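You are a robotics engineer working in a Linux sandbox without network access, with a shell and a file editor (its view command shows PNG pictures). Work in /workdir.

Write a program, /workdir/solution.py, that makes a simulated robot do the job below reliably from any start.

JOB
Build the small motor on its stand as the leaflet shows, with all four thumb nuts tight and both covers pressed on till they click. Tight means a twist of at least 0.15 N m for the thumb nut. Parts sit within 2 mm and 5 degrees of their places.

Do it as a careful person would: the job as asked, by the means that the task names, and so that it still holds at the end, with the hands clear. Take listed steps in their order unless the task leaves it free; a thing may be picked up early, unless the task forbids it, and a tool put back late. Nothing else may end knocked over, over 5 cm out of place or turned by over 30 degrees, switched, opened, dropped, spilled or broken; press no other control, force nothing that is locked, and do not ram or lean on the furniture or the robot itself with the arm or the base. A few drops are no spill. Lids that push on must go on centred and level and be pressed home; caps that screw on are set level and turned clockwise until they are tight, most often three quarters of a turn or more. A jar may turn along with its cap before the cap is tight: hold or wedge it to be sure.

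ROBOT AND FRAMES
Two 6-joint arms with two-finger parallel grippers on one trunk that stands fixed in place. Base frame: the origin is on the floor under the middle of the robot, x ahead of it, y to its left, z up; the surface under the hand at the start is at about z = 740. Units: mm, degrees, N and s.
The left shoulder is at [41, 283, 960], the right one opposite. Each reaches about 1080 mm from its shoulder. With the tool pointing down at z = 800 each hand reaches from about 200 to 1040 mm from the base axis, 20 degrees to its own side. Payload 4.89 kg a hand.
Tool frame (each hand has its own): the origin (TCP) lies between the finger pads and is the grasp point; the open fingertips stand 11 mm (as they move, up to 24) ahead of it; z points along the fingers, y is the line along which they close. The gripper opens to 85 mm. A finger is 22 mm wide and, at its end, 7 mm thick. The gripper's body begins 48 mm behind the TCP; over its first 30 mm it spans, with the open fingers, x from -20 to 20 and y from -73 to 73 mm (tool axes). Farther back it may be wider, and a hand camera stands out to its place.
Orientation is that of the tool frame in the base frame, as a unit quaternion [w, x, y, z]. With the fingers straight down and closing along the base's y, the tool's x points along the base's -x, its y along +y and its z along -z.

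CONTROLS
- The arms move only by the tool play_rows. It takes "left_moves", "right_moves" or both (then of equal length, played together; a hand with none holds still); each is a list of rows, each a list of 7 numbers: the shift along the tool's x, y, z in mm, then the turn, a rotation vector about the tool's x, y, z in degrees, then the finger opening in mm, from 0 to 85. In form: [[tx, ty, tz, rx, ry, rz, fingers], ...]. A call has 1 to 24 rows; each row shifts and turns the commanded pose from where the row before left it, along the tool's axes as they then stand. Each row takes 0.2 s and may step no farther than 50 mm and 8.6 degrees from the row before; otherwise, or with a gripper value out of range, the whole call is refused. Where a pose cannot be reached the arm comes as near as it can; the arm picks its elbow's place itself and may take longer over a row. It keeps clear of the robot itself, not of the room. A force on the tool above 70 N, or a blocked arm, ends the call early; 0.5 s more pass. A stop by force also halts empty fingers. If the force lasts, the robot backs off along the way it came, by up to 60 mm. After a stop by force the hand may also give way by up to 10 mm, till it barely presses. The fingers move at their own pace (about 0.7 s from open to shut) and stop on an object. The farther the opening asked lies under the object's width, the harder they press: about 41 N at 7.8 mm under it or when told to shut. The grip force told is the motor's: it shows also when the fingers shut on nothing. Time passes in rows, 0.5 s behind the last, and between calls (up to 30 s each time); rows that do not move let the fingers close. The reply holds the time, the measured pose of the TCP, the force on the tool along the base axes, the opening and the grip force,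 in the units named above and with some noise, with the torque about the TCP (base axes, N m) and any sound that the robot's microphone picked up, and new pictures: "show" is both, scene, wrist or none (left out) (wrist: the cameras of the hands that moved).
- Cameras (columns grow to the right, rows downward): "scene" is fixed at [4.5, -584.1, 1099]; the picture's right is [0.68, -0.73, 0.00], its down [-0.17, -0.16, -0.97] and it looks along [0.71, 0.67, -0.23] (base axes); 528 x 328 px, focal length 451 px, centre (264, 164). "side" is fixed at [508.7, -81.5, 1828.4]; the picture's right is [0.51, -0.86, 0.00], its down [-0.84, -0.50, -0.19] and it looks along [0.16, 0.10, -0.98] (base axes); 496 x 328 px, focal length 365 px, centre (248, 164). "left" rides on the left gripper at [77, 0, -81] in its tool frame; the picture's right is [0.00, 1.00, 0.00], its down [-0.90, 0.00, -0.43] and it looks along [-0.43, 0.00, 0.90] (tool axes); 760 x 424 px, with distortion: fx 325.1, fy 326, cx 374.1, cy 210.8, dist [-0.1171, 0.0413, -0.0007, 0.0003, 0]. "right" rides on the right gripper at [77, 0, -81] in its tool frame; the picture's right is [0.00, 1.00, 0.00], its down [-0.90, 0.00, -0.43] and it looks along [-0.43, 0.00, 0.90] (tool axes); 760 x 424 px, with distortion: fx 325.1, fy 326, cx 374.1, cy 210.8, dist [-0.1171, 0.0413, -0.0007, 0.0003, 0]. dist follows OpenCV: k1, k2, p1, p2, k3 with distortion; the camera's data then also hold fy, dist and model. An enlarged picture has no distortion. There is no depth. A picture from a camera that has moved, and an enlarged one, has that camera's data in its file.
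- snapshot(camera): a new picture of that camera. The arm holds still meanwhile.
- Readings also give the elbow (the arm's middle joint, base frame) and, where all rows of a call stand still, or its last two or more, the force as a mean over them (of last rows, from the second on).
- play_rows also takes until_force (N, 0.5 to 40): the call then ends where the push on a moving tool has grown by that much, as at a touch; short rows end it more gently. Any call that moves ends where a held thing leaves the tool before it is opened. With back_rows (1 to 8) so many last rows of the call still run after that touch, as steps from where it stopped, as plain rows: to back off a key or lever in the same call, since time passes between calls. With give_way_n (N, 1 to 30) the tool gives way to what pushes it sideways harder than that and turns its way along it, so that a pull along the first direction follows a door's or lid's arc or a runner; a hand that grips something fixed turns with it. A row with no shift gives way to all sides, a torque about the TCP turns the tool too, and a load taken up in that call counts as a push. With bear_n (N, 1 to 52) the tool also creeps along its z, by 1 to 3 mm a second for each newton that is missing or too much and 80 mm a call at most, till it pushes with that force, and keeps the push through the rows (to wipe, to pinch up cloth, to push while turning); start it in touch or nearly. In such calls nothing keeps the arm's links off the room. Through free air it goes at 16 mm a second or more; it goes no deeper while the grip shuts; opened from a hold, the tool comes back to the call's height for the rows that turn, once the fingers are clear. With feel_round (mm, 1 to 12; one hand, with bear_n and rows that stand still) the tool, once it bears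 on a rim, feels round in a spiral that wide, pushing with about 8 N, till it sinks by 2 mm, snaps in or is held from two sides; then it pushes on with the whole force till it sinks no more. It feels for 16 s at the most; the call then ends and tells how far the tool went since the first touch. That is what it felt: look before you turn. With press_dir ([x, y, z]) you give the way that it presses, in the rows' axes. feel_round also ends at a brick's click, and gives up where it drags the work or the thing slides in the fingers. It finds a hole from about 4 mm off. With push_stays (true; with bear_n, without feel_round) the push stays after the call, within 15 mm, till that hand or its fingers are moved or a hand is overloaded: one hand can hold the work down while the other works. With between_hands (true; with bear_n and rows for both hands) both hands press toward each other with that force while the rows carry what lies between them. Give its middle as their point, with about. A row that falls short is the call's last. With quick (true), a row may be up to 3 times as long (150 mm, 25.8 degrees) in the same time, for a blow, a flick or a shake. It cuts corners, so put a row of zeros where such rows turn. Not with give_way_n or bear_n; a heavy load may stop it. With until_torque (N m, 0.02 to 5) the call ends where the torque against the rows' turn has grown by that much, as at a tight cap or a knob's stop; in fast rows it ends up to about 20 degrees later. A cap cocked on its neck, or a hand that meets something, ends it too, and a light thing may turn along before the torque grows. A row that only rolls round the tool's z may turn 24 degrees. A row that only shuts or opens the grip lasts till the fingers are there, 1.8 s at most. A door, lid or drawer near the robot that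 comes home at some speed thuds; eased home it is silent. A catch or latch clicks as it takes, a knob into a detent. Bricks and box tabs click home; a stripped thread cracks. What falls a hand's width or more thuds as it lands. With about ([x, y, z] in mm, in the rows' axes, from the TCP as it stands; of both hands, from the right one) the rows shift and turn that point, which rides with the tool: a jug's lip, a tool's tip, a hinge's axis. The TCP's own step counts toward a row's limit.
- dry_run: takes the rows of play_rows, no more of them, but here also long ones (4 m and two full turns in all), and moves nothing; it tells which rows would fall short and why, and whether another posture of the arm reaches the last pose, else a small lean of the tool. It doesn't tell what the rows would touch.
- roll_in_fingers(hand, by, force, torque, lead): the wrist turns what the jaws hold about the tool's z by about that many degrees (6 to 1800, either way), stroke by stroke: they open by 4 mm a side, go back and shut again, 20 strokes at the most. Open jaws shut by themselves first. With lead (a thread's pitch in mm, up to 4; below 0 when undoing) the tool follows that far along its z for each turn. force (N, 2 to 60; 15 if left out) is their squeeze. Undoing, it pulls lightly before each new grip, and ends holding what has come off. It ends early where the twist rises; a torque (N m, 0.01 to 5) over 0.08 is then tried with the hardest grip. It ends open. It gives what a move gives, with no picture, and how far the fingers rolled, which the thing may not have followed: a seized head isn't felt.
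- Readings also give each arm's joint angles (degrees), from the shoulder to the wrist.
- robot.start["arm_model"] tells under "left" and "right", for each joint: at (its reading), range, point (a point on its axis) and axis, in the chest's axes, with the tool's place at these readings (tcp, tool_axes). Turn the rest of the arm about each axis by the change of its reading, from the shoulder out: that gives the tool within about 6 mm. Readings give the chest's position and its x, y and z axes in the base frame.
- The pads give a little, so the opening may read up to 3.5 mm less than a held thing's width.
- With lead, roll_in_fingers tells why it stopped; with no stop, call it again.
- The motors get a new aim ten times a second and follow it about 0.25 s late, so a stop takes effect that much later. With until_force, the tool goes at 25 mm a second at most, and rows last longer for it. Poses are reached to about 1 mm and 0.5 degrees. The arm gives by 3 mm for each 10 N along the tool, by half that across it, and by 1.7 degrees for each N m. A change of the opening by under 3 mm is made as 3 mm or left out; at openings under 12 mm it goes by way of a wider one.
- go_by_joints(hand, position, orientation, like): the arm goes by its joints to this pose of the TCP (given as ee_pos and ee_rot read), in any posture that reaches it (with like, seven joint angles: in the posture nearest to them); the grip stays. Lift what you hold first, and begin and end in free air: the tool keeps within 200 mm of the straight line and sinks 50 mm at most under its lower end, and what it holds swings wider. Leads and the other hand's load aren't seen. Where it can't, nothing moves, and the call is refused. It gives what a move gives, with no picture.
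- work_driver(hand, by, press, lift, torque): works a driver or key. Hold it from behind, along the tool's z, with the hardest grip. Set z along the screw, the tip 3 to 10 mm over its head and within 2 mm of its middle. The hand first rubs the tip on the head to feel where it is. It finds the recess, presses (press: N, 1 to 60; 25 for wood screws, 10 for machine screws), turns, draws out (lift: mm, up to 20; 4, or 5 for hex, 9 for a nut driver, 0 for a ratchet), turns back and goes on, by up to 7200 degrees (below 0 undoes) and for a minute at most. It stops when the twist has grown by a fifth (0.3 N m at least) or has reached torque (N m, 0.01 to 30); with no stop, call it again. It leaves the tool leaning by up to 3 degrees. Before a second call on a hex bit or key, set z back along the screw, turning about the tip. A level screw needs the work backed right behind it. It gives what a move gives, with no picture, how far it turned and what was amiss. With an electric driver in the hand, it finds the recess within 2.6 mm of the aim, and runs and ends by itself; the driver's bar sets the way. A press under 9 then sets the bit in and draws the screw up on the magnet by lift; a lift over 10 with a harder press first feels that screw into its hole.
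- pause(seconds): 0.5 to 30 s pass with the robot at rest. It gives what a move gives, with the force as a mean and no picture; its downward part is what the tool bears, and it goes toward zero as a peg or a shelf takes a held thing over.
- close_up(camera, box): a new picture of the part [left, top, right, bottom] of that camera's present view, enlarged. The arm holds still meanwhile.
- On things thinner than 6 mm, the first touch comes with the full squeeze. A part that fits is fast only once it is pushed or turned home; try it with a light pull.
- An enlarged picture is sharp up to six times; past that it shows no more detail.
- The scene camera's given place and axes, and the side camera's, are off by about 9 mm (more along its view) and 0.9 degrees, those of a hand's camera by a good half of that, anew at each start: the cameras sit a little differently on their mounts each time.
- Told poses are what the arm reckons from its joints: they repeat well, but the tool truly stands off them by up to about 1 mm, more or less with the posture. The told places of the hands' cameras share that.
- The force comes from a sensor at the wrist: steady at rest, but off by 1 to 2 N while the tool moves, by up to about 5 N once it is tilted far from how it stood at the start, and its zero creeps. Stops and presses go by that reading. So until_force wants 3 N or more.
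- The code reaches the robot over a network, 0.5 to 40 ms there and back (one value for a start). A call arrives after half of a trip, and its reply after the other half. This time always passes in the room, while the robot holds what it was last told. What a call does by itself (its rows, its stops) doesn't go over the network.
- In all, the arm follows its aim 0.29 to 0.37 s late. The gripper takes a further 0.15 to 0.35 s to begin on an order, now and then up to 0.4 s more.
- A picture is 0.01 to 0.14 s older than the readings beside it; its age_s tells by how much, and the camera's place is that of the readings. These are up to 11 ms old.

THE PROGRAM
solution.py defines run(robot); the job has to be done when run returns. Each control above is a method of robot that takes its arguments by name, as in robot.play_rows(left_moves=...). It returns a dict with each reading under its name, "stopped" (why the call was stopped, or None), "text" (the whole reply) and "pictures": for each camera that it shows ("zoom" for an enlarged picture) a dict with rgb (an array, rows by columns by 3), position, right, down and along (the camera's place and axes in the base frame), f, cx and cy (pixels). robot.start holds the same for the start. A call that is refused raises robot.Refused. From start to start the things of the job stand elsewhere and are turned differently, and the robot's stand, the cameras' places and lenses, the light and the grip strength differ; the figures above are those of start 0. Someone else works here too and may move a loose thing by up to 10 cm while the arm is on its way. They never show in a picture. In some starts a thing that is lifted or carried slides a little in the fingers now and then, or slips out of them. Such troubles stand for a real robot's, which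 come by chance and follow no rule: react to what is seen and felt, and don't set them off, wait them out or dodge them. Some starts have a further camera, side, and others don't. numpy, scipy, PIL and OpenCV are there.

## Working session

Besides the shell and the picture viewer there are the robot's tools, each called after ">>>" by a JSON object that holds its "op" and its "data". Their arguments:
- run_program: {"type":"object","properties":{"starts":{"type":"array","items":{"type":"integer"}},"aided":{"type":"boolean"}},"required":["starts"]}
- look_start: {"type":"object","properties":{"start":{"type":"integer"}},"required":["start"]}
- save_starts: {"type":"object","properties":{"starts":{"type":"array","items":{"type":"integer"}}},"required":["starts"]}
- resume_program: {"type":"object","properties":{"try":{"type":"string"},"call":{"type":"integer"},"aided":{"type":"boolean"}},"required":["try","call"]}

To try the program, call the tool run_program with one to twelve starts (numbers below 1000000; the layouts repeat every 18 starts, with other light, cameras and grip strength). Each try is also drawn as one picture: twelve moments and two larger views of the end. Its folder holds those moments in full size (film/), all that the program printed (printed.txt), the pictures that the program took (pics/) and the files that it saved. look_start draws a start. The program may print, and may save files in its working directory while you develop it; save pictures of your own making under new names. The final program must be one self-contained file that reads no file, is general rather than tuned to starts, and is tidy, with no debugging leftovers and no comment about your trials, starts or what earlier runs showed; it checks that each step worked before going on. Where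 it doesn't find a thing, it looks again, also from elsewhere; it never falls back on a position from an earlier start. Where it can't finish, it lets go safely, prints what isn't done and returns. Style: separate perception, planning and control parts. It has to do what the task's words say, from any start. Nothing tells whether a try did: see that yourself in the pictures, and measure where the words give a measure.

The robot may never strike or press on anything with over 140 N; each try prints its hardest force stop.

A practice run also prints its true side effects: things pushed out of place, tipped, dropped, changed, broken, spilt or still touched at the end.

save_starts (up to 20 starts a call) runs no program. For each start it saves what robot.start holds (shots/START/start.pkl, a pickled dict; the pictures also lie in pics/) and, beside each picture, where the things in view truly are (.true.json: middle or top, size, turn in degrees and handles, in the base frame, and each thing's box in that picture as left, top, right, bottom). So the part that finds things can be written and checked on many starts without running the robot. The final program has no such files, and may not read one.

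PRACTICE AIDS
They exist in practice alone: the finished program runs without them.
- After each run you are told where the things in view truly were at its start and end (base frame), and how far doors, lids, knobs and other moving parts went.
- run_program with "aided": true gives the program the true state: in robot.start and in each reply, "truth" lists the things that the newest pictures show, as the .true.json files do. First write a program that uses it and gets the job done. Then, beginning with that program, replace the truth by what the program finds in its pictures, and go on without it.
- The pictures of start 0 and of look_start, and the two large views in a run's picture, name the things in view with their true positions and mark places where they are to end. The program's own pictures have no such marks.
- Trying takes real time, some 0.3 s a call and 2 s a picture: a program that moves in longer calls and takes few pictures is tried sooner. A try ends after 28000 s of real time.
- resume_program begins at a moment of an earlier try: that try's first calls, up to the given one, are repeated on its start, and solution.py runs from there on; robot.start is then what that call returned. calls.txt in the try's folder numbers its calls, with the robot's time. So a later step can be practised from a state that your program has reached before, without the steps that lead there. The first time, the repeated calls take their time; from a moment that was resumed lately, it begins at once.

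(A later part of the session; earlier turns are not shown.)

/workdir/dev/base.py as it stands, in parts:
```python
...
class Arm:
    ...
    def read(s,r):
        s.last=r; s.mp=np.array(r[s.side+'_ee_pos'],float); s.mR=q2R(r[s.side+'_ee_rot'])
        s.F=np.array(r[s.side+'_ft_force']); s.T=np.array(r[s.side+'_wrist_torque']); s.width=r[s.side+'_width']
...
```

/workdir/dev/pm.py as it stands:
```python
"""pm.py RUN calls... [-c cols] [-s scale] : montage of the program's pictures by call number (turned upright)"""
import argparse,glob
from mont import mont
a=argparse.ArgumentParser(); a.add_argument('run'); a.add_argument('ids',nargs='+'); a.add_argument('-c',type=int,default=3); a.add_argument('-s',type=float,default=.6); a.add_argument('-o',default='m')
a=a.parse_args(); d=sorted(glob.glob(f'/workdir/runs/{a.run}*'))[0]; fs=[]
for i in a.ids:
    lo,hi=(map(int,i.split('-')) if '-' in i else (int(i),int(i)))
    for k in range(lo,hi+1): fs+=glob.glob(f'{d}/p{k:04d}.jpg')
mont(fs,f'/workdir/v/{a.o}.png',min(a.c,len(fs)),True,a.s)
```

View /workdir/runs/029_start35/film.png

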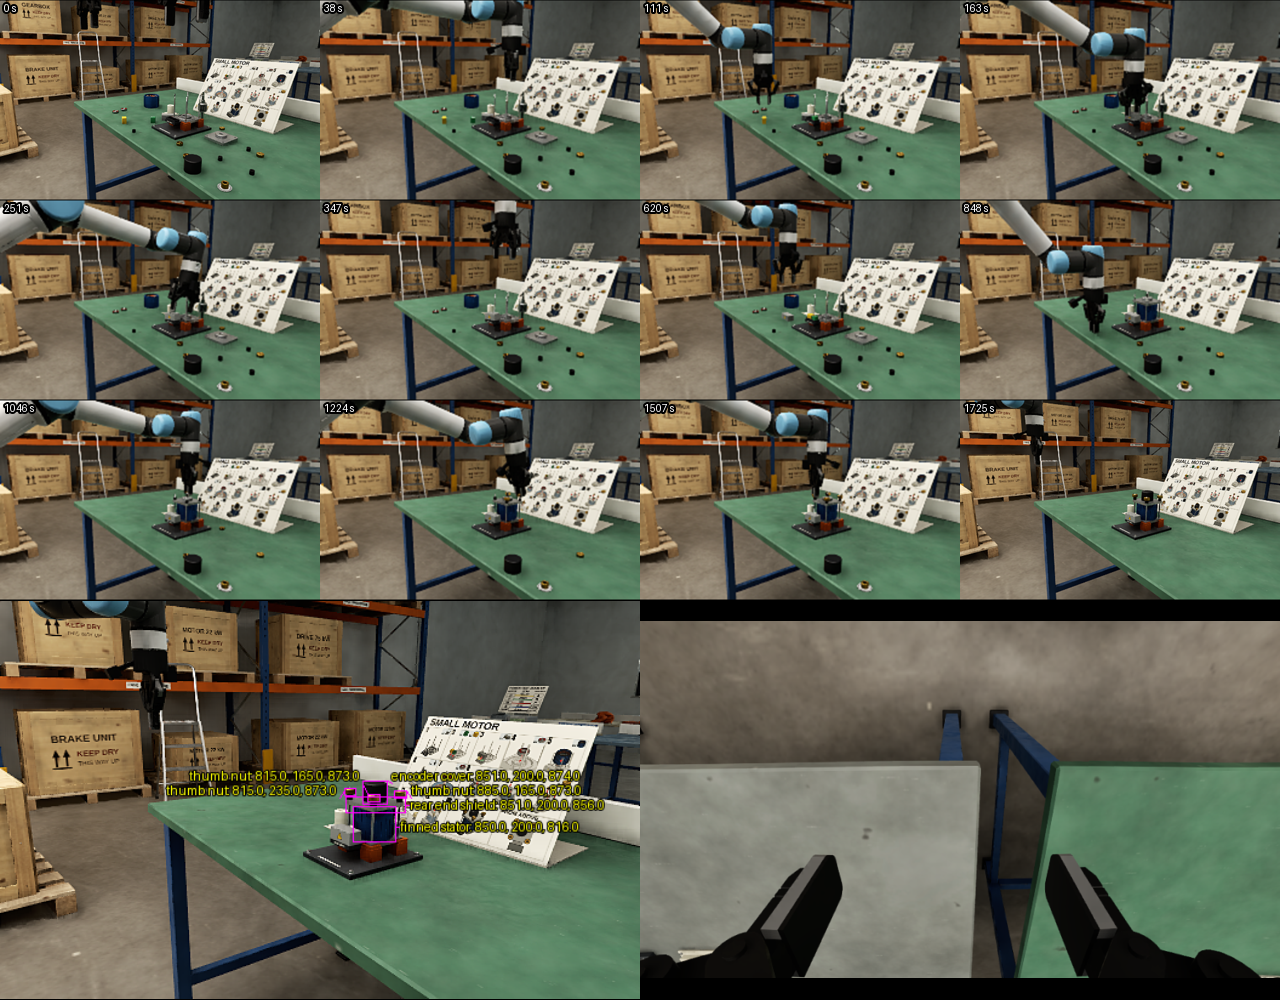

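```bash
cd /workdir; cat > dev/nuts2.py <<'E'
import sys,re,glob,numpy as np
for r in sorted(glob.glob(sys.argv[1])):
    L=open(r+'/log.txt').read().splitlines(); out=[]; cur=None
    for l in L:
        if ' stroke ' in l: cur=[f"{l.split()[2][0]}{float(l.split()[3]):.0f}"]
        elif '   swing' in l and cur is not None:
            free=float(l.split()[-2]); t=float(re.findall(r'\[([^\]]*)\]',l)[-1].split()[2])
            cur.append(f"| y{float(l.split()[4]):.0f}{'S' if 'stopped' in l else ''}({t-free:.2f})")
        elif '   on ' in l and cur is not None: cur.append(f"{(float(re.findall(r'\[([^\]]*)\]',l)[-1].split()[2])-free)*100:.0f}")
        elif re.match(r'\[\d+\]  gap ',l): out.append(' '.join(cur)+' g'+l.split()[-1])
    print(r[-7:])
    for k,o in enumerate(out):
        if k>=int(sys.argv[2]): print('   ',k,o)
E
python dev/nuts2.py 'runs/029*3[236]' 0; python dev/nuts2.py 'runs/029*41' 4
```

```text
start32
    0 l0 | y-81(0.02) | y121S(-0.09) 11 g-0.41
    1 l0 | y-87S(-0.12) 11 g-0.28
    2 l0 | y-86(0.05) | y131S(-0.10) 14 g-0.36
    3 l0 | y-81(0.01) | y141S(-0.17) 13 g-0.37
    4 l0 | y152S(-0.18) 19 20 28 g-0.41
    5 l0 | y133S(-0.15) 15 13 18 19 23 26 g-0.36
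    6 l0 | y143S(-0.13) 17 21 24 g-0.39
    7 l0 | y149S(-0.11) 20 15 23 25 g-0.38
    8 l0 | y145S(-0.20) 28 g-0.39
    9 l0 | y147S(-0.19) 23 g-0.39
    10 l0 | y147S(-0.23) 25 g-0.38
    11 l0 | y134S(-0.24) 25 g-0.39
start33
    0 l5 | y-94(0.00) | y-81S(-0.12) 5 5 6 5 6 6 4 3 | y44S(-0.10) 11 g-0.48
    1 l0 | y-84S(-0.09) 10 12 g-0.38
    2 r5 | y-42(-0.03) | y-40S(-0.12) 14 g-0.44
    3 r0 | y-50(0.07) | y165S(0.00) 10 14 g-0.34
    4 l5 | y41S(-0.10) 23 28 g-0.49
    5 l0 | y102S(-0.14) 17 19 19 23 24 g-0.34
    6 r5 | y85S(-0.14) 19 20 21 23 20 23 25 g-0.32
    7 r0 | y174S(-0.06) 22 23 20 22 18 22 18 15 | y169S(-0.15) 19 24 g-0.37
    8 l5 | y41S(-0.16) 18 g-0.48
    9 l0 | y123S(-0.16) 20 g-0.36
    10 r5 | y98S(-0.02) 21 g-0.32
    11 r0 | y-178S(-0.19) 12 11 7 4 12 15 22 g-0.37
start36
    0 l0 | y-85(0.00) | y111S(-0.09) 14 g-0.41
    1 l0 | y-78S(-0.11) 10 12 g-0.27
    2 l0 | y-89(0.06) | y125S(-0.18) 20 g-0.32
    3 l0 | y-86(0.07) | y133S(-0.16) 19 g-0.34
    4 l0 | y140S(-0.16) 20 27 g-0.33
    5 l0 | y112S(-0.17) 20 20 20 22 22 26 g-0.34
    6 l0 | y144S(-0.07) 23 22 22 16 11 10 8 8 | y144S(-0.08) 31 g-0.34
    7 l0 | y147S(-0.08) 22 24 g-0.34
    8 l0 | y140S(-0.16) 24 g-0.33
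    9 l0 | y130S(-0.14) 25 g-0.37
    10 l0 | y144S(-0.10) 25 g-0.30
    11 l0 | y148S(-0.07) 26 g-0.34
start41
    4 l0 | y150S(-0.18) 17 15 10 18 23 23 24 g-0.44
    5 l0 | y119S(-0.15) 18 19 21 18 23 22 26 g-0.36
    6 l0 | y140S(-0.17) 18 18 15 13 7 14 19 22 | y145S(-0.17) 23 25 g-0.50
    7 l0 | y122S(-0.16) 20 19 22 25 g-0.43
    8 l0 | y151S(-0.21) 25 g-0.44
    9 l0 | y144S(-0.22) 9 8 14 21 g-0.47
    10 l0 | y144S(-0.29) 23 g-0.47
    11 l0 | y145S(-0.21) 24 g-0.39
```

```bash
cd /workdir; awk -F'[][]' '$2>=88 && $2<=160' runs/029_start35/log.txt | cut -c1-190; echo ...; awk -F'[][]' '$2>=300 && $2<=420' runs/029_start35/log.txt | grep -v 'press \[' | cut -c1-190 | head -60
```

```text
[89]  on bench <[854.96 325.96 740.34] r[  0.     0.   144.95]> 0.74 229
[91]  shut 28.40 [0.1 0.3 0.6] [ 0.21  0.39 -0.01]
[92]  gripped [-0.31  0.06  0.43  0.    0.    0.14] 0.60 174
[94]  load [-0.38  0.01  0.15  0.07 -0.43 -0.25] 0.80 174
[95]  motor [ 0.19 -0.31  0.07  0.    0.   -0.07] 0.79 731
[98]  load [-0.22  0.    0.    0.02 -0.31 -0.15] 0.76 174
[99]  motor [-0.01 -0.19 -0.3   0.    0.   -0.16] 0.66 542
[99] CHECKPOINT over terminal box lid real 509.07 cpu 52.65
[106]  above [ 0.22  0.51 12.43] [0.3 0.  0.1]
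[107]    touch 3.00 [0.22 0.51 7.73] [-0.3 -0.1  0.7]
[109] CHECKPOINT let go terminal box lid real 538.74 cpu 52.69
[110]  motor [-0.12 -0.36 -0.1   0.    0.   -0.08] 0.85 746
[111]  seated [-0.08  0.93  4.22] -0.10 0.53 272
[115]    press [0.1 0.4 1.2] [-0.04  0.07 -0.01] [825.46 201.39 817.3 ] 0
[116]    press [-1.9  0.6  7. ] [-0.1   0.35 -0.05] [824.96 201.19 816.  ] 0
[117]    press [-2.3 -0.6 14.2] [-0.14  0.55 -0.04] [825.16 201.29 815.7 ] 0
[118]    press [-2.5  1.5 20.1] [-0.18  0.66 -0.04] [825.36 201.29 815.6 ] 0
[119]    press [-0.6  0.3 26.9] [-0.24  0.74  0.  ] [825.56 201.39 815.1 ] 0
[120]    press [-2.   0.7 34.5] [-0.31  0.93  0.03] [826.06 201.39 814.7 ] 0
[121]    press [ 0.4  1.  39.9] [-0.35  0.98  0.04] [825.96 201.39 814.6 ] 0
[122]    press [-3.2  1.3 48. ] [-0.36  0.91  0.04] [826.06 201.29 814.5 ] 0
[123]    press [-5.4  1.7 56. ] [-0.41  0.97  0.03] [826.06 201.29 814.3 ] 0
[124]    press [-2.9  0.7 63.2] [-0.5   1.29 -0.02] [826.06 201.29 814.2 ] 0
[125]    press [-3.2  0.6 63. ] [-0.5   1.24 -0.01] [826.06 201.29 814.1 ] 0
[126]    press [-0.5 -1.3 64.5] [-0.51  1.3  -0.03] [826.06 201.29 814.  ] 0
[129]  shield Fit(values=array([ 0.1 , -0.02, -0.49,  0.24, -0.11, -0.16]), support=0.8859416445623343, count=754, pose=<<run_path>.Pose object at 0x7f1d20d31190>)
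[130]  motor [ 0.15 -0.1  -0.36  0.    0.   -0.16] 0.84 754
[131]  seated [-0.03 -0.    3.57] -1.56 0.54 353
[131] TROUBLE terminal box lid it didn't click at [825.19 201.69 927.95] 
[131] CHECKPOINT trouble real 618.73 cpu 54.80
[134] looked [825.19 201.69] missing () clues ()
[136]  motor [-0.02 -0.43 -0.01  0.    0.   -0.11] 0.80 796
[137]  seated [0.32 0.01 3.13] 2.12 0.57 313
[141]    press [0.6 0.1 1.4] [-0.02  0.11  0.  ] [825.67 201.73 817.57] 0
[142]    press [-1.1  0.   6.4] [-0.07  0.31 -0.01] [824.97 201.43 816.27] 0
[143]    press [-0.3  0.8 13.9] [-0.11  0.47  0.01] [825.07 201.43 815.97] 0
[144]    press [-0.8  1.2 22.2] [-0.16  0.66  0.  ] [825.47 201.43 815.57] 0
[145]    press [-1.   0.2 28.2] [-0.19  0.79 -0.02] [826.17 201.53 815.17] 0
[146]    press [-1.3  0.2 35.2] [-0.26  0.95 -0.03] [826.27 201.53 814.97] 0
[147]    press [-2.8  0.4 42.7] [-0.29  1.06 -0.03] [826.67 201.53 814.67] 0
[148]    press [-1.   1.2 47.8] [-0.32  0.97 -0.01] [826.67 201.53 814.47] 0
[149]    press [-2.5  1.6 55.8] [-0.37  1.14 -0.03] [826.87 201.53 814.27] 0
[150]    press [-3.9  2.  61.6] [-0.42  1.23 -0.01] [827.07 201.63 814.07] 0
[151]    press [-2.8  0.3 65.4] [-0.43  1.27 -0.05] [826.97 201.63 813.97] 0
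[154]  shield Fit(values=array([ 0.11, -0.04, -0.23,  0.22, -0.13, -0.16]), support=0.8952254641909815, count=754, pose=<<run_path>.Pose object at 0x7f1d20d337d0>)
[155]  motor [-0.01 -0.06 -0.3   0.    0.   -0.16] 0.84 753
[156]  seated [ 0.03 -0.26  3.74] -1.66 0.53 353
[156] TROUBLE terminal box lid it didn't click at [824.96 201.19 927.65] 
[156] CHECKPOINT trouble real 701.32 cpu 56.91
[159] looked [824.96 201.19] missing () clues ()
...
[304]  shield Fit(values=array([ 0.25,  0.1 , -0.26,  0.25, -0.1 , -0.02]), support=0.8794701986754967, count=755, pose=<<run_path>.Pose object at 0x7f1d20d30530>)
[305]  motor [ 0.28  0.02 -0.05  0.    0.   -0.02] 0.84 753
[306]  seated [-0.01  0.14  3.33] -1.60 0.55 354
[306] TROUBLE terminal box lid it didn't click at [825.52 201.12 928.45] 
[306] CHECKPOINT trouble real 1167.51 cpu 68.84
[309] looked [825.52 201.12] missing () clues ()
[311]  motor [ 0.22 -0.08 -0.16  0.    0.    0.06] 0.79 795
[312]  seated [-0.45 -0.    8.64] 1.79 0.57 313
[312] DOUBT terminal box lid
[318]  inspected terminal box lid [778.61 201.88 800.15] 3 views (<[779.47 203.4  788.42] r[-6.16  5.39 90.02]> 7.36 0.74 1011 True)
[318]   -> (<[779.47 203.4  788.08] r[-6.16  5.39 90.02]> 7.36 False)
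[318] CHECKPOINT move terminal box lid real 1238.38 cpu 102.25
[318] plan terminal box lid LAYS left lean 0 width 28.60 depth 20 tilt 7.36 0.47 <[779.3  205.91 821.34] r[  0.     0.   -89.81]> <[782.63 381.82 773.43] r[-0.    7.35  0.  ]> -0.42
[320]  on bench <[779.45 203.15 788.42] r[-6.15  5.39 89.92]> 0.86 245
[323]  on bench <[779.55 203.25 788.42] r[-6.14  5.4  89.79]> 0.85 227
[325]  shut 28.80 [-0.5  0.3  0.5] [-0.47  0.52  0.35]
[326]  gripped [ 0.06  0.08 -0.03  0.   -0.15  0.  ] 0.83 174
[328]  load [-0.06  0.    0.09 -0.04 -0.2  -0.18] 0.72 174
[331]  set down [ 0.6   0.16 -1.18] [-0.4  0.3  1.3]
[340]  inspected terminal box lid [780.86 381.88 753.46] 3 views (<[781.9  382.29 738.85] r[ 0.62  0.01 -0.03]> 0.62 0.72 1004 True)
[340]   -> (<[781.9  382.15 740.  ] r[-0.   -0.   -0.03]> 0.00 True)
[340] CHECKPOINT move terminal box lid real 1406.74 cpu 130.29
[340] plan terminal box lid FITS left lean 0.00 width 28.60 depth 16.00 tilt 0.00 0.00 <[781.9  382.15 773.82] r[-0.   -0.   -0.03]> <[778.61 201.88 823.22] r[ 0.    0.   89.95]> 10.34
[342]  on bench <[781.45 381.84 740.34] r[-0.   -0.   -0.14]> 0.98 247
[345]  on bench <[781.18 381.91 740.34] r[-0.   -0.    0.36]> 0.66 229
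[347]  shut 28.40 [-0.2  0.9  0.8] [-0.34  0.31  0.59]
[348]  gripped [ 0.23  0.1   0.56  0.    0.   -0.06] 0.62 175
[350]  load [-0.29  0.03  0.14  0.09 -0.43 -0.32] 0.70 175
[351]  motor [ 0.47 -0.46  0.17  0.    0.    0.06] 0.82 735
[354]  load [-0.18  0.04  0.08  0.   -0.34 -0.17] 0.80 177
[355]  motor [ 0.24 -0.28 -0.4   0.    0.   -0.02] 0.69 545
[355] CHECKPOINT over terminal box lid real 1508.46 cpu 133.34
[359]  above [ 0.24 -0.21 12.19] [-0.3  0.1  0.2]
[360]    touch 3.00 [ 0.04 -0.31  8.19] [-0.5  0.   0.7]
[362] CHECKPOINT let go terminal box lid real 1530.60 cpu 133.38
[363]  motor [ 0.54 -0.43 -0.15  0.    0.    0.04] 0.85 745
[364]  seated [ 0.08 -0.06  9.38] 1.31 0.11 270
[364] DOUBT terminal box lid
[370]  inspected terminal box lid [778.61 201.88 800.15] 3 views (<[779.63 202.54 791.98] r[ 5.78 15.3  89.33]> 14.73 0.75 955 True)
[370]   -> (<[779.63 202.54 791.64] r[ 5.78 15.3  89.33]> 14.73 False)
[370] CHECKPOINT move terminal box lid real 1607.00 cpu 169.65
[370] plan terminal box lid LAYS left lean 0 width 59.20 depth 12 tilt 14.73 5.85 <[784.17 204.58 823.8 ] r[-0.    0.    0.59]> <[777.77 382.55 775.39] r[ -0.   -13.54  -0.  ]> 0.95
[372]  on bench <[779.31 202.76 791.98] r[ 5.78 15.3  89.38]> 0.71 316
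[375]  on bench <[779.54 201.97 791.98] r[ 5.76 15.31 89.51]> 0.76 312
[377]  shut 60.80 [-0.3  0.4  0.6] [-0.07  0.13  0.06]
[378]  gripped [-0.71 -0.45  0.95  0.    0.08  0.  ] 0.52 227
[380]  load [ 0.08  0.    0.01  0.14  0.01 -1.42] 0.49 228
[383]  set down [-0.14 -0.15  0.95] [-0.7  0.6  0.6]
[392]  inspected terminal box lid [780.86 381.88 756.32] 3 views (<[780.04 381.91 738.64] r[-0.2  -0.63 87.04]> 0.60 0.84 1036 True)
[392]   -> (<[779.92 381.85 740.  ] r[ 0.    0.   87.04]> 0.00 True)
[392] CHECKPOINT move terminal box lid real 1783.91 cpu 202.98
[392] plan terminal box lid FITS left lean 0.00 width 28.60 depth 16.00 tilt 0.00 0.00 <[779.92 381.85 773.82] r[ 0.    0.   87.04]> <[778.61 201.88 823.22] r[ 0.    0.   89.95]> 12.27
[395]  on bench <[779.77 381.26 740.34] r[ 0.   0.  87.1]> 0.92 245
[398]  on bench <[779.78 380.53 740.34] r[ 0.    0.   86.92]> 0.68 230
[400]  shut 28.40 [-0.2  0.6  0.4] [ 0.23  0.71 -0.44]
[401]  gripped [-0.02  0.04  0.38  0.    0.    0.06] 0.63 178
[403]  load [-0.43  0.03  0.29  0.01 -0.42 -0.21] 0.71 176
[404]  motor [ 0.29 -0.34  0.02  0.    0.    0.1 ] 0.82 736
[407]  load [-0.3   0.02  0.19 -0.03 -0.32 -0.09] 0.83 176
[408]  motor [ 0.34 -0.4  -0.2   0.    0.    0.04] 0.71 544
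```

```bash
cd /workdir; awk -F'[][]' '$2>=56' runs/029_start39/log.txt | cut -c1-210 | head -50; for r in runs/029*; do awk '/over terminal box lid/{p=1} p&&/above|touch|stage|seated/{printf "%s | ", $0} /DOUBT term|didn.t click|done fit the terminal box lid/{if(p)print ""; p=0}' $r/log.txt | sed 's/\[[0-9]*\] *//g; s/  */ /g' | cut -c1-230 | sed "s/^/${r: -2} /"; done
```

```text
[56]    stage 4.50 [ 0.16 -0.41  4.89] [ 0.   0.4 -0.1]
[57]    stage 1.50 [ 0.36 -0.51  1.49] [ 0.1 -0.4 -0.1]
[59] CHECKPOINT let go terminal block real 337.64 cpu 40.25
[60]  motor [-0.21 -0.19 -0.36  0.    0.    0.25] 0.78 592
[61]  seated [-0.19 -0.57  1.87] 0.12 0.86 195
[61] CHECKPOINT done fit the terminal block real 345.92 cpu 41.05
[61] CHECKPOINT move capacitor real 345.93 cpu 41.06
[61] plan capacitor FITS left lean 0.00 width 18.00 depth 12.00 tilt 0.00 0.00 <[581.65 -93.83 778.39] r[ 0.    0.   42.79]> <[677.88  62.67 820.79] r[  0.     0.   -89.99]> 17.98
[63]  on bench <[581.8  -93.93 739.19] r[ 0.    0.   42.62]> 0.72 146
[66]  on bench <[581.85 -94.53 739.19] r[ 0.    0.   42.57]> 0.85 158
[68]  shut 18.10 [0.5 0.6 0.3] [-0.32  0.33  0.  ]
[69]  gripped [ 0.23  0.05 -0.12  0.    0.   -0.01] 0.53 118
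[70] TROUBLE capacitor it slipped out of the fingers at [611.29 -45.15 937.58] 
[70] CHECKPOINT trouble real 397.37 cpu 45.17
[72] looked [611.29 -45.15] missing (capacitor) clues ((capacitor [599. -39. 753.]) (capacitor [605. -45. 749.]))
[79]  inspected capacitor [599.02 -39.01 753.  ] 3 views (<[604.69 -55.11 748.48] r[-89.06 -13.42  12.71]> 89.82 0.79 595 True)
[79]   -> (<[604.69 -55.11 749.  ] r[ -17.32  118.33 -118.33]> 90.00 False)
[81] looked [529.98 -98.82] missing (spacer sleeve) clues ((spacer sleeve [586.   0. 746.]) (spacer sleeve [586.   2. 745.]) (spacer sleeve [683.  25. 754.]))
[88]  inspected spacer sleeve [585.54   0.41 746.  ] 3 views (<[585.43   1.01 751.68] r[ -3.09  -0.59 179.97]> 178.00 0.80 481 True)
[88]   -> (<[585.63   1.05 740.  ] r[ 0.  0. -0.]> 0.00 True)
[88] CHECKPOINT move capacitor real 512.43 cpu 61.47
[88] plan capacitor LAYS left lean 30 width 26.00 depth 7.00 tilt 90.00 15.61 <[599.02 -36.15 768.76] r[-19.18 -25.75 -71.57]> <[590.   -81.63 766.8 ] r[-34.7   34.7   85.06]> 10.13
[90]  on bench <[604.84 -55.34 748.19] r[ -16.91  118.57 -118.57]> 0.77 173
[93]  on bench <[604.74 -54.88 748.19] r[ -17.22  118.39 -118.39]> 0.98 166
[95]  shut 25.90 [ 0.  -1.9  1.7] [ 0.52 -0.06 -0.14]
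[96]  gripped [-0.15 -0.08 -0.31  0.   -0.46  0.  ] 0.79 131
[97] TROUBLE capacitor it slipped out of the fingers at [592.67 -67.22 926.81] 
[97] CHECKPOINT trouble real 565.20 cpu 62.51
[99] looked [592.67 -67.22] missing (capacitor) clues ()
[101] looked [529.98 -98.82] missing (capacitor) clues ()
[103] looked [719.98 -88.82] missing (capacitor) clues ()
[105] looked [649.98  51.18] missing (capacitor) clues ()
[108] looked [ 729.98 -148.82] missing (capacitor) clues ()
[114]  inspected capacitor [677.88  62.67 794.65] 3 views (<[680.02  61.56 768.74] r[-4.54 -4.08 89.91]> 5.50 0.61 304 False)
[116] looked [529.98 201.18] missing (capacitor) clues ()
[118] looked [719.98 191.18] missing (capacitor) clues ()
[120] looked [ 719.98 -368.82] missing (capacitor) clues ()
[122] looked [ 529.98 -388.82] missing (capacitor) clues ()
[124] looked [ 879.98 -228.82] missing (capacitor) clues ()
[127] looked [729.98 251.18] missing (capacitor) clues ()
[129] looked [879.98 331.18] missing (capacitor) clues ()
[132] looked [ 879.98 -468.82] missing (capacitor) clues ()
[135] looked [719.98 471.18] missing (capacitor) clues ()
[137] looked [529.98 491.18] missing (capacitor) clues ()
[140] looked [ 689.98 -648.82] missing (capacitor) clues ()
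[143] looked [879.98 571.18] missing (capacitor) clues ()
[145] looked [689.98 751.18] missing (capacitor) clues ()
[145] CHECKPOINT move capacitor real 789.67 cpu 83.05
[147] looked [688.59 750.65] missing (capacitor) clues ()
[149] looked [689.98 751.18] missing (capacitor) clues ()
30 above [-0.26 0.09 12.59] [-0.1 0.5 -0.1] | stage 7.00 [-0.36 -0.11 7.89] [-0.3 -0.1 1.7] | stage 7.50 [-0.36 -0.11 7.89] [-0.3 -0.1 1.7] | touch 3.00 [-0.36 -0.11 7.99] [-0.2 0.2 1.1] | seated [-0.05 0.19 1.75] 0.54 0.94 267 | sea
31 above [-0.24 -0.57 11.71] [-0.6 0. -0.2] | stage 7.00 [-0.34 -0.07 7.31] [-0.4 -0.3 -0.2] | stage 7.50 [-0.34 -0.07 7.31] [-0.4 -0.3 -0.2] | stage 4.50 [-0.14 -0.07 4.51] [-0.6 0. 0.3] | seated [ 0.05 -0.56 0.98] -0.14 0.87 262 | 
32 above [ 0.1 0.09 12.51] [ 0.1 -0.1 0.7] | stage 7.00 [0.1 0.19 6.81] [-0.6 0.2 0.1] | stage 7.50 [0.1 0.19 6.81] [-0.6 0.2 0.1] | stage 4.50 [0.1 0.19 4.71] [0.5 0.7 0.1] | seated [0.23 0.52 1.68] -0.22 0.94 277 | seated [ 0.19 0.
33 above [-0.49 0.01 12.14] [ 1.2 0.8 -1.1] | stage 7.00 [ 0.41 -0.49 7.04] [ 0.1 0.7 -0.3] | stage 7.50 [ 0.41 -0.49 7.04] [ 0.1 0.7 -0.3] | stage 4.50 [ 0.31 -0.19 4.94] [0.1 0.5 0. ] | seated [-0.09 -0.54 1.44] 0.29 0.97 248 | sea
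34 above [-0.66 -0.54 12.96] [0. 0.1 0.3] | touch 3.00 [-0.76 -0.44 8.46] [0.1 0.2 1.2] | seated [ 0.04 -0.42 1.5 ] 0.03 0.99 274 | seated [0.22 0.33 0.26] -0.11 0.93 347 | 
35 above [ 0.22 0.51 12.43] [0.3 0. 0.1] | touch 3.00 [0.22 0.51 7.73] [-0.3 -0.1 0.7] | seated [-0.08 0.93 4.22] -0.10 0.53 272 | seated [-0.03 -0. 3.57] -1.56 0.54 353 | 
35 above [ 0.24 -0.21 12.19] [-0.3 0.1 0.2] | touch 3.00 [ 0.04 -0.31 8.19] [-0.5 0. 0.7] | seated [ 0.08 -0.06 9.38] 1.31 0.11 270 | 
35 above [ 0.01 0.07 11.82] [-0.2 0.4 -0.1] | touch 3.00 [0.21 0.27 8.02] [-0.4 0.2 0.4] | seated [ 0.06 -0.29 -0.54] -0.07 0.76 267 | seated [ 0.04 -0.06 -0.8 ] 0.08 0.89 350 | 
36 above [-0. 0.18 12.6 ] [-0.3 0.6 0.4] | stage 7.00 [0.2 0.18 7.5 ] [-0.1 0.2 -0.4] | stage 7.50 [0.2 0.18 7.5 ] [-0.1 0.2 -0.4] | touch 3.00 [0.3 0.28 7.4 ] [-0.6 0.2 0.5] | seated [ 0.1 -0.5 1.24] -0.10 0.86 279 | seated [ 0.24 0
37 above [-0.13 0.09 12. ] [ 0.4 -0.6 0.2] | stage 7.00 [-0.13 0.09 7.7 ] [ 0.1 -0.5 2. ] | stage 7.50 [-0.13 0.09 7.7 ] [ 0.1 -0.5 2. ] | touch 3.00 [-0.23 0.19 7.8 ] [ 0.8 -0.4 1.6] | seated [ 0.21 -0.45 1.06] 0.29 0.97 266 | seate
38 above [ 0.21 0.05 12.67] [-0.4 -0.1 0. ] | stage 7.00 [ 0.41 -0.05 7.77] [-0.1 -0.4 2.3] | stage 7.50 [ 0.41 -0.05 7.77] [-0.1 -0.4 2.3] | touch 3.00 [ 0.41 -0.05 7.67] [0.3 0.1 1.9] | seated [ 0.24 0.02 -2.27] 1.11 0.06 232 | 
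38 above [-0.14 -0.03 11.98] [-0.1 -0.2 -0.2] | stage 7.00 [-0.34 -0.23 7.28] [-0.2 -0.3 0.9] | stage 7.50 [-0.34 -0.23 7.28] [-0.2 -0.3 0.9] | touch 3.00 [-0.34 -0.13 7.28] [ 0.1 -0.2 1. ] | seated [ 0.05 -0.41 0.97] 0.14 0.82 263 |
40 above [-0.09 -0.81 12.69] [-0.4 0.3 -0.2] | stage 7.00 [-0.19 -0.71 8.19] [-0.7 0.4 2.1] | stage 7.50 [-0.19 -0.71 8.19] [-0.7 0.4 2.1] | touch 3.00 [-0.19 -0.71 8.09] [-0.2 -0.1 0.6] | seated [ 0.41 -0.42 1.54] 0.06 0.96 278 | se
41 above [-0.11 -0.73 12.37] [-0.2 -0.2 0.1] | stage 7.00 [-0.71 -0.23 7.77] [-0.3 -0.7 0.9] | stage 7.50 [-0.71 -0.23 7.77] [-0.3 -0.7 0.9] | touch 3.00 [-0.61 -0.23 7.77] [ 0.2 -0.3 0.8] | seated [-0.5 -0.16 1.86] -0.25 0.77 313 | 
```

```bash
cd /workdir; cat dev/src/60_scout*; grep -n -B2 -A22 '^SEATS' dev/src/*.py | cut -d- -f3- | head -50
```

```text
# =================================================================================================
# The job: what is known of the bench
# =================================================================================================

class Bench:
    def __init__(self):
        self.stand = self.leaflet = self.post = None
        self.loose = []
        self.fitted = []  # the seats that have their parts
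        self.letdowns = []  # the points that were looked at or reached for in vain

    def motor(self, stand, without=None):
        return [(STAND, stand)] + [(seat.kind.shape, seat.pose(stand)) for seat in self.fitted if seat is not without]

    def fixtures(self, without=None):
        things = self.motor(self.stand, without) if self.stand else []
        if self.leaflet:
            things += [(LEAFLET_SHEET, self.leaflet @ LEAFLET_FRONT), (LEAFLET_FLOOR, self.leaflet)]
        return things + ([(POST.shape, self.post)] if self.post else [])

    def obstacles(self, without=None):
        return self.fixtures(without) + [(part.kind.shape, part.pose) for part in self.loose if part is not without]

    def wanted(self, kind):
        return kind.count - sum(seat.kind is kind for seat in self.fitted)

    def likeliest(self, kind):
        """The loose parts of a kind, no more of them than there can be."""
        return sorted((part for part in self.loose if part.kind is kind), key=lambda p: -p.score)[:self.wanted(kind)]

    def missing(self):
        return [kind for kind in KINDS if len(self.likeliest(kind)) < self.wanted(kind)]

    def next_seat(self):
        return first_of(seat for seat in SEATS if seat not in self.fitted)

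    def letdowns_near(self, point, radius):
        return sum(np.linalg.norm((other - point)[:2]) < radius for other in self.letdowns)

    def forget(self, view):
        """Forgets the parts that a wide picture shows to have gone."""
        view = among(view, self.fixtures())
        colours = colour_map(view)
        self.loose = [part for part in self.loose if not has_gone(view, colours, part)]

    def survey(self, view):
        """Takes in a wide picture of the bench as it is at first, with all parts upright."""
        self.forget(view)
        for seen in detect(among(view, self.fixtures()), KINDS + [POST] * (self.post is None)):
            known = [p for p in self.loose if np.linalg.norm((p.pose.p - seen.pose.p)[:2]) < 6 + p.kind.radius / 2]
            if seen.kind is POST:
                self.post = seen.pose
            elif all(seen.score > part.score for part in known):
                self.loose = [part for part in self.loose if part not in known] + [seen]

    def clues(self, view):
        """(kind, middle) for each place in a wide picture where a missing part may be."""
        self.forget(view)
        things = self.fixtures() + [(kind.shape, part.pose) for kind in KINDS for part in self.likeliest(kind)]
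        standing = [(part.kind, part.middle) for part in detect(among(view, things), self.missing())]
        return standing + [(kind, middle) for kind in self.missing() for middle in strays(view, things, kind)[:3]]

    def add(self, part):
        """Takes in a part that has been seen closely; it may lie in the seat that is to be filled next."""
        seat = self.next_seat()
        if seat.kind is part.kind and seat.holds(part.pose, self.stand):
            self.fitted.append(seat)
        else:
            self.loose.append(part)

    def reject(self, seat):
        """A nut that sits on its rod without the thread taking it is upside down, and counts as loose again."""
        self.fitted.remove(seat)
        self.loose.append(Part(NUT, upended(NUT, seat.pose(self.stand)), 1.0))


# =================================================================================================
# The job: getting about and looking
# =================================================================================================

LOOKOUTS = [(-30, 140, 35), (-30, -140, -35), (-30, -420, 35), (-30, 420, -35), (-220, -150, 0), (-220, 150, 0),
            (130, -280, -35), (130, 280, 35), (-220, -440, -35), (-220, 440, 35), (130, -520, 0), (130, 520, 0),
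            (-20, 200, -80), (-20, -200, 80), (-100, 0, 0), (-60, -700, -20), (-60, 700, 20)]  # x, y from the stand; yaw
AXES = np.vstack([np.eye(3), -np.eye(3)])


class Scout:
    """Takes the empty hands about, and keeps what is known of the bench up to date with their cameras."""

    def __init__(self, robot):
        self.arms = {side: Arm(robot, side) for side in SIDES}
        self.arm = self.arms["left"]  # the one at work
        self.bench = Bench()

    def go(self, arm, target):
        """Rises and goes to a pose at a safe height, by the front of the bench if the straight way isn't clear."""
        arm.rise()
        if passable(arm.side, arm.tool, target, 85.0, self.bench.fixtures()):
            arm.move(target)
        else:
            arm.move(Pose((640, (arm.tool.p[1] + target.p[1]) / 2, 1000), hand_down()), target)

    def park(self, arm):
        home = Pose((560, 640 * SIDES[arm.side], 1000), hand_down())
        if np.linalg.norm(arm.tool.p - home.p) > 30:
            self.go(arm, home)

    def travel(self, side, target, opening=85.0):
        """Sets a hand to work at a pose at a safe height, with the other one out of the way."""
        for other in self.arms.values():
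            if other.side != side:
                self.park(other)
        self.arm = self.arms[side]
        self.arm.rise()
        self.arm.opening = opening
        self.go(self.arm, target)
        return self.arm

    def hover(self, side, tool, opening):
        return self.travel(side, tool.raised(max(HOVER_Z - tool.p[2], 15)), opening)

    def look_from(self, side, spot, height, yaw=0.0):
        """Brings a hand as near to this place as it may go."""
        place, shoulder = vec(*spot[:2], height), vec(60, 420 * SIDES[side], height)
        for back, lean in itertools.product(range(0, 600, 20), (0.0, 8.0)):
            tool = Pose(place + back * unit(shoulder - place), hand_down(yaw, lean))
            if reaches(side, tool, 10) and clearance(side, tool, 85, self.bench.fixtures()) > 20:
                return self.travel(side, tool)
        raise Trouble("there is no place to look from")

    def sides(self, spot=None):
        """The handier hand first: the one on a spot's side of the bench, else the one at work."""
        aside = 0 if spot is None else spot[1] - self.bench.stand.p[1]
        handier = self.arm.side if abs(aside) < 160 else "left" if aside > 0 else "right"
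        return sorted(SIDES, key=lambda side: side != handier)

    def look_round(self, spot, yaw=0.0):
        return self.look_from(self.sides(spot)[0], spot, 1030, yaw).overview()

    def lookouts(self):
        return [(self.bench.stand.p + (x, y, 0), yaw) for x, y, yaw in LOOKOUTS]

    # ---- getting to know the bench

    def find_stand(self):
        found = [find_stand(arm.view(arm.lens)) for arm in self.arms.values()]
        for spot in [(720, 100), (800, -50), (800, 250), (600, 100)]:
            if max(score for score, _ in found) < 0.85:
                found.append(find_stand(self.travel("left", Pose((*spot, 1060), hand_down(0, 8))).snapshot()))
        score, stand = max(found, key=lambda f: f[0])
        note("stand", score, stand)
        if score < 0.7:
            raise Stuck("the stand isn't to be seen")
        return stand

    def calibrate(self, arm):
        """Finds how the camera truly sits on the hand, from its own pads and the stand; and so the stand."""
        pads, views, guess = [], [], self.bench.stand
        for opening in (85.0, 12.0):
            if abs(arm.width - opening) > 1:
                arm.set_opening(opening, rest=2)
            view = arm.close_up((190, 205, 570, 417))
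            view.screens = []
            pads.append((view, pad_shape(arm.width)))
        arm.mount = fit_mount(pads)
        for yaw in (30 * SIDES[arm.side], -30 * SIDES[arm.side]):
            self.look_from(arm.side, guess.p + (10, 0, 0), 950, yaw)
            if not views:
                guess = locate_stand(arm.look_at(guess.apply(MOTOR_BOUNDS), 40), guess)
            views.append(arm.look_at(guess.apply(MOTOR_BOUNDS), 8))
        support, arm.mount, arm.stand = fit_mount_and_stand(pads, views, arm.mount, guess)
        note("joint", arm.side, arm.mount, support, arm.stand)
        return support

    def get_ready(self):
        """Finds the stand, the cameras' true places, the leaflet and the loose parts."""
        bench, views = self.bench, []
        bench.stand = self.find_stand()
        for side, dy in (("right", -270), ("left", 290)):
            own = [self.look_from(side, bench.stand.p + (dx, dy, 0), 1060).overview() for dx in (-130, 70)]
            if not any(self.calibrate(self.arm) > least for least in (0.75, 0.7, 0.55)):
                raise Stuck("the stand isn't seen clearly")
            for view in own:
                view.pose = view.told @ self.arm.mount
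            bench.stand, views = self.arm.stand.raised(TABLE_Z - self.arm.level), views + own
        views.append(self.look_from("left", bench.stand.p + (70, 0, 0), 1060).overview())
        bench.leaflet = find_leaflet(self.arm.snapshot(), bench.stand)[1]
        note("leaflet", bench.stand.local(bench.leaflet.p), bench.leaflet.yaw)
        views.append(self.look_from("left", bench.stand.p + (-130, 0, 0), 1060).overview())
        for view in reversed(views):
            bench.survey(view)
        for spot, yaw in self.lookouts()[:8]:
            if bench.missing():
                bench.survey(self.look_round(spot, yaw))
        note("post", bench.post, "parts", [(p.kind, p.pose.p[:2].round(), p.score) for p in bench.loose])
        if bench.missing():
            self.seek(bench.stand.p)

    # ---- finding a part again

    def inspect(self, kind, point, least=0.45, up=UP):
        """Looks at a point from several sides; returns whether a part of this kind was found to lie there."""
        bench, seat = self.bench, self.bench.next_seat()
        others = [part for part in bench.loose if np.linalg.norm(part.middle - point) > 10]
        things = bench.fixtures() + [(part.kind.shape, part.pose) for part in others]
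        posts = {side: [plan_view(side, point, 8 + kind.bulk / 2, bearings, things) for bearings in BEARINGS]
                 for side in self.sides(point)}
        side = min(posts, key=lambda s: posts[s].count(None))
        box = point + 0.9 * kind.bulk * AXES
        views = [self.travel(side, tool).look_at(box, 10) for tool in filter(None, posts[side])]
        if len(views) < 2:
            views.append(self.look_from(side, point, point[2] + 200).look_at(box, 10))
        seated = seat.pose(self.arm.stand).raised(seat.rest / 2)
        guesses = [seated] * bool(seat.kind is kind and np.linalg.norm(seated.apply(kind.middle) - point) < 25)
        fit = fit_fallen([among(view, things) for view in views], kind, point, guesses)
        note(" inspected", kind, point, len(views), "views", fit and (fit.pose, fit.pose.tilt, fit.support, fit.count, convinces(fit, views, kind, least)))
        if fit is None or not convinces(fit, views, kind, least):
            bench.letdowns.append(point)
            return False
        bench.loose = others
        pose = at_rest(kind, fit.pose.shifted(bench.stand.p - self.arm.stand.p), bench.stand, up)
        bench.add(Part(kind, pose, 1.0))
        note("  ->", "seated" if seat in bench.fitted else (bench.loose[-1].pose, bench.loose[-1].pose.tilt, bench.loose[-1].stands))
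        return True

    def seek(self, spot, patience=3, least=0.45):
        """Looks round a spot, and then from one place after another till every part is accounted for."""
        bench, seat = self.bench, self.bench.next_seat()
        lookouts = sorted(self.lookouts(), key=lambda lookout: np.linalg.norm((lookout[0] - spot)[:2]))
        for number, (place, yaw) in enumerate([(spot, 0.0)] + lookouts):
            clues = bench.clues(self.look_round(place, yaw))
            note("looked", place[:2], "missing", bench.missing(), "clues", [(k, p.round()) for k, p in clues])
            if number == 4 and seat:
                clues.append((seat.kind, seat.middle(bench.stand)))
            for kind, point in clues:
                if kind in bench.missing() and bench.letdowns_near(point, 15) < patience:
                    self.inspect(kind, point, least)
            if not bench.missing():
                return

    # ---- close looks

    def see_motor(self, otherwise):
        """The stand's frame as the front end shield now lies in it, seen from where the hand is."""
        arm = self.arm
        view = arm.look_at(arm.stand.apply(MOTOR_BOUNDS), 8)
        if arm.load:
            view = among(view, [(arm.load.kind.shape, view.tool @ arm.load.grip.held)])
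        fit = fit_motor(view, self.bench.fitted, arm.stand, (1, 1, 0.5, 0, 0, 0.3))
        note(" motor", fit.values, fit.support, fit.count)
        return fit.pose if fit.count > 100 and fit.support > 0.5 else otherwise

    def see_load(self):
        """Finds the held part's pose in the fingers anew; returns whether it has slid or swung there."""
        arm, load = self.arm, self.arm.load
        view = arm.look_at(hull(load.kind, arm.tool @ load.gripped), 10)
        spread = (0.5, 0.3, 0.3, 0.3, 0.3, 1.0 * bool(load.kind.period))
        fit = fit_in_hand(view, load.kind, load.gripped, load.grip.pivot, spread)
        note(" load", fit.values, fit.support, fit.count)
        load.grip.held = fit.pose
        if fit.support < 0.8 * load.support or np.linalg.norm(fit.values[:3]) > 0.8:
            wide = search_in_hand(view, load.kind, load.gripped, load.grip.pivot)
            note(" load, wide", load.gripped.inverse() @ wide.pose, wide.support, wide.count, has_slid(view, load.kind, load.gripped, wide.pose))
            if wide.support > fit.support + 0.08 and has_slid(view, load.kind, load.gripped, wide.pose):
                load.grip.held, load.gripped, load.support = wide.pose, wide.pose, wide.support
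                return True
        return False

    def see_seated(self, seat):
        """How far above its place a part stands on the motor; None if it isn't seen there."""
        stand = self.see_motor(self.arm.stand)
        place = seat.pose(stand)
        view = among(self.arm.look_at(hull(seat.kind, place), 12), self.bench.motor(stand, without=seat))
        fit = fit_seated(view, seat.kind, place, seat.entry)
        note(" seated", fit.pose.p - place.p, fit.values[5], fit.support, fit.count)
        return fit.pose.p[2] - place.p[2] if fit.support > 0.48 else None

    def verify(self, seat):
        """Looks whether a part lies in its seat; if it is found to lie otherwise, it counts as loose again."""
        bench, height = self.bench, self.see_seated(seat)
        if height is None or not seat.allows(height):
            note("DOUBT", seat.kind)
            bench.fitted.remove(seat)
            if not self.inspect(seat.kind, seat.middle(bench.stand)):
                self.seek(seat.middle(bench.stand))
            if seat not in bench.fitted and seat.kind in bench.missing():
                bench.fitted.append(seat)

CROSSWISE = [RODS[k] for k in (0, 2, 1, 3)]
3.5), 12.3, 1.5, False, (3.0, 5.0), depth=11.0, yaw=-90.0),
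         Seat(CAPACITOR, (BOX_X, 11.5, -3.5), 12.3, 1.5, False, (3.0, 5.0), depth=12.0, yaw=-90.0),
         Seat(LID, (BOX_X, 0, 0.5), 10.0, 4.5, False, (3.0,), slack=5.0, yaw=-90.0),
         Seat(BEARING, (0, 0, 0), 7.5, 3.8, False, slack=1.5, depth=5.0),
         Seat(STATOR, (0, 0, 0), 3.0, slack=1.3),
         Seat(ROTOR, (0, 0, -30), 42.0),
         Seat(BEARING, (0, 0, 64.3), 38.0),
         Seat(SHIELD, (0, 0, 60.6), 32.5, pushes=(4.0, 6.0)),
         *[Seat(SLEEVE, (*at, 71.6), 24.5) for at in CROSSWISE],
         *[Seat(NUT, (*at, 83.6), 12.5, 4.4) for at in CROSSWISE],
         Seat(WHEEL, (0, 0, 84.5), 18.0),
         Seat(COVER, (0, 0, 71.6), 12.5, 2.5)]

SIDES = {"left": 1.0, "right": -1.0}
UPPER_ARM, FOREARM, WRIST_OFFSET, WRIST_LINK, WRIST_TO_TCP = 425.0, 392.0, 134.0, 100.0, 242.0


def arm_posture(side, tool):
    """For a tool pose: the reach to spare, the wrist's roll, and points along the forearm and wrist."""
    sign = SIDES[side]
    shoulder = vec(60, 420 * sign, 960)
    wrist = tool.p - WRIST_TO_TCP * tool.R[:, 2]
    d = wrist - shoulder
```

```bash
cd /workdir; sed -n '/^class Seat/,/^CROSSWISE/p' dev/src/*.py; grep -h ' seated' runs/029*/log.txt | wc -l; for r in runs/029*; do awk '/CHECKPOINT let go/{k=$5" "$6" "$7; sub(/ real.*/,"",k)} / seated \[/{print k, $(NF-1), $(NF-3)}' $r/log.txt; done | sed 's/\]//' | awk '{k=$1; if(NF>3)k=$1"_"$2; s[k]=s[k]" "$(NF-1)"/"$NF} END{for(k in s) print k, s[k]}' | cut -c1-420; python dev/pm.py runs/029_start39 69 77 96 99 2>&1 | tail -1
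```

```text
class Seat:
    """A part's place in the stand's frame."""
    kind: Kind
    at: tuple
    entry: float  # how far above its place the part first meets the motor
    rest: float = 0.0  # how far above its place the fingers leave it
    firm: bool = True  # whether it is lowered till it bears; a push on the terminal box tips the loose shield
    pushes: tuple = (4.0, 8.0, 14.0)  # the forces tried in turn where it catches
    slack: float = 2.2  # how far short of its rest it may stay
    depth: float = np.inf  # how far below its top there is room for the fingertips
    yaw: float = 0.0

    def pose(self, stand, yaw=0.0):
        return stand @ upright(self.at, self.yaw + yaw)

    def middle(self, stand):
        """Where the middle of a part that lies in the seat is to be expected."""
        return self.pose(stand).apply(self.kind.middle + UP * self.rest / 2)

    def allows(self, height):
        return -2.5 < height < max(self.rest + 2.8, 3.5)

    def holds(self, pose, stand):
        """Whether a part at this pose lies in the seat."""
        off = self.pose(stand).inverse() @ pose
        return (np.hypot(*off.p[:2]) < 2.5 and self.allows(off.p[2]) and off.tilt < 4.5
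                and not (self.kind.period and abs(wrap(off.yaw, self.kind.period)) > 5))


CROSSWISE = [RODS[k] for k in (0, 2, 1, 3)]
240
rotor  0.72/-0.24 0.77/-0.59 0.76/-1.04 0.76/-0.17 0.74/-0.32 0.68/-0.72 rotor/0.76 0.83/-1.22 0.79/-0.56 rotor/0.65 rotor/0.80
spacer  sleeve/0.90
terminal  block/0.82
rear_end  shield/0.59 0.54/0.42 0.67/-0.82 0.58/-0.11 0.60/0.06 0.55/-0.08 0.67/-0.13 0.55/-0.12 0.61/0.23 0.64/0.03 shield/0.58
capacitor  0.71/0.91 0.78/-1.19 0.71/0.95 0.98/0.19 capacitor/0.92 0.98/-0.87 0.76/-0.52 0.98/0.14 0.71/-0.36 0.73/1.02 capacitor/0.69
encoder_cover  0.85/0.71 0.87/-0.51 0.86/1.07 0.91/0.15 0.85/0.88 0.90/0.03 0.85/0.95 0.90/-0.17 0.87/1.18 0.90/0.19 0.84/0.86 0.89/-0.39 0.84/0.85 0.89/-0.25 0.84/0.64 0.85/-0.49 0.84/-0.26 0.92/0.03 0.91/1.38
encoder  cover/0.84 cover/0.92 cover/0.92
terminal_box  0.94/1.75 0.89/-0.42 0.87/0.98 0.96/-0.57 0.94/1.68 0.95/-0.34 0.97/1.44 0.91/-0.26 lid/0.99 0.93/0.26 0.53/4.22 0.54/3.57 0.57/3.13 0.53/3.74 0.58/2.87 0.57/3.75 lid/0.51 0.56/3.85 0.56/3.44 0.59/3.67 0.53/3.67 0.56/3.96 0.53/3.95 0.56/3.67 0.56/3.01 0.55/3.33 0.57/8.64 0.11/9.38 0.76/-0.54 lid/0.89 0.86/1.24 0.97/-0.16 0.97/1.06 0.87/-0.17 0.06/-2.27 0.82/0.97 0.97/-0.64 0.96/1.54 0.94/-0.33 0.77/1.86
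thumb  nut/0.81 nut/0.85 nut/0.89 nut/0.94 nut/0.88
stator  0.86/-0.36 0.90/-0.51 0.84/-0.25 0.89/-0.74 0.87/-0.81 0.83/-1.07 0.85/-0.78 stator/0.87 0.85/-0.76 0.82/-1.01 0.87/-0.15
bearing  0.89/-0.16 0.94/0.74 0.86/-0.96 0.94/0.06 0.88/-0.14 0.93/-0.08 0.90/-1.29 0.92/0.15 0.91/-0.48 0.93/0.31 bearing/0.88 0.96/-0.46 0.88/-1.24 0.92/-0.03 bearing/0.92 0.95/-0.26 0.92/-1.01 0.95/-0.09 0.87/-0.43 0.93/-0.59 0.91/-0.88 0.94/0.16
encoder_wheel  0.90/0.83 0.92/-0.09 0.91/-0.15 0.94/0.11 0.90/0.31 0.93/-0.53 0.93/-0.41 0.90/-0.02 0.92/-0.38 0.93/-0.21 0.91/0.52
thumb_nut  0.86/4.95 0.81/4.74 0.95/4.93 0.79/4.06 0.83/4.84 0.84/5.26 0.79/4.01 0.87/4.38 0.77/4.83 0.81/4.29 0.89/5.32 0.81/4.65 0.80/4.95 0.89/4.77 0.88/4.94 0.84/4.79 0.85/4.89 0.80/4.46 0.87/4.87 0.80/4.45 0.87/4.55 0.89/5.21 0.85/4.31 0.83/5.04 0.82/4.24 0.86/4.76 0.84/3.97 0.84/5.04 0.87/4.68 0.89/5.33 0.88/4.83 0.84/5.13 0.87/4.75 0.75/4.89 0.89/5.28 0.84/4.32 0.85/5.39 0.85/5.04 0.80/5.27
spacer_sleeve  0.86/0.08 0.86/0.51 0.90/0.41 0.88/2.14 0.83/0.44 0.83/-0.93 0.90/0.34 0.83/0.09 0.87/0.99 0.84/0.57 0.89/0.89 0.89/0.42 0.88/0.31 0.88/0.22 0.90/-0.19 0.78/-0.15 0.85/-0.28 0.88/0.58 0.90/0.31 0.88/0.38 0.87/-0.04 0.90/0.32 0.88/0.43 0.88/0.41 0.86/0.33 0.88/-0.28 0.83/-0.55 0.89/0.31 0.87/0.29 0.85/0.68 0.86/-0.09 0.83/-0.37 0.79/-0.21 0.86/-0.41 0.91/-0.04 0.85/-0.78 0.86/-0.62 0.88/0.06 0.87/0.83 0
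terminal_block  0.85/3.06 0.82/1.79 0.83/0.81 0.87/0.67 0.87/0.66 0.85/1.69 0.84/0.23 0.83/0.91 0.86/1.87 0.83/1.05 0.86/1.35
IndexError: list index out of range
```

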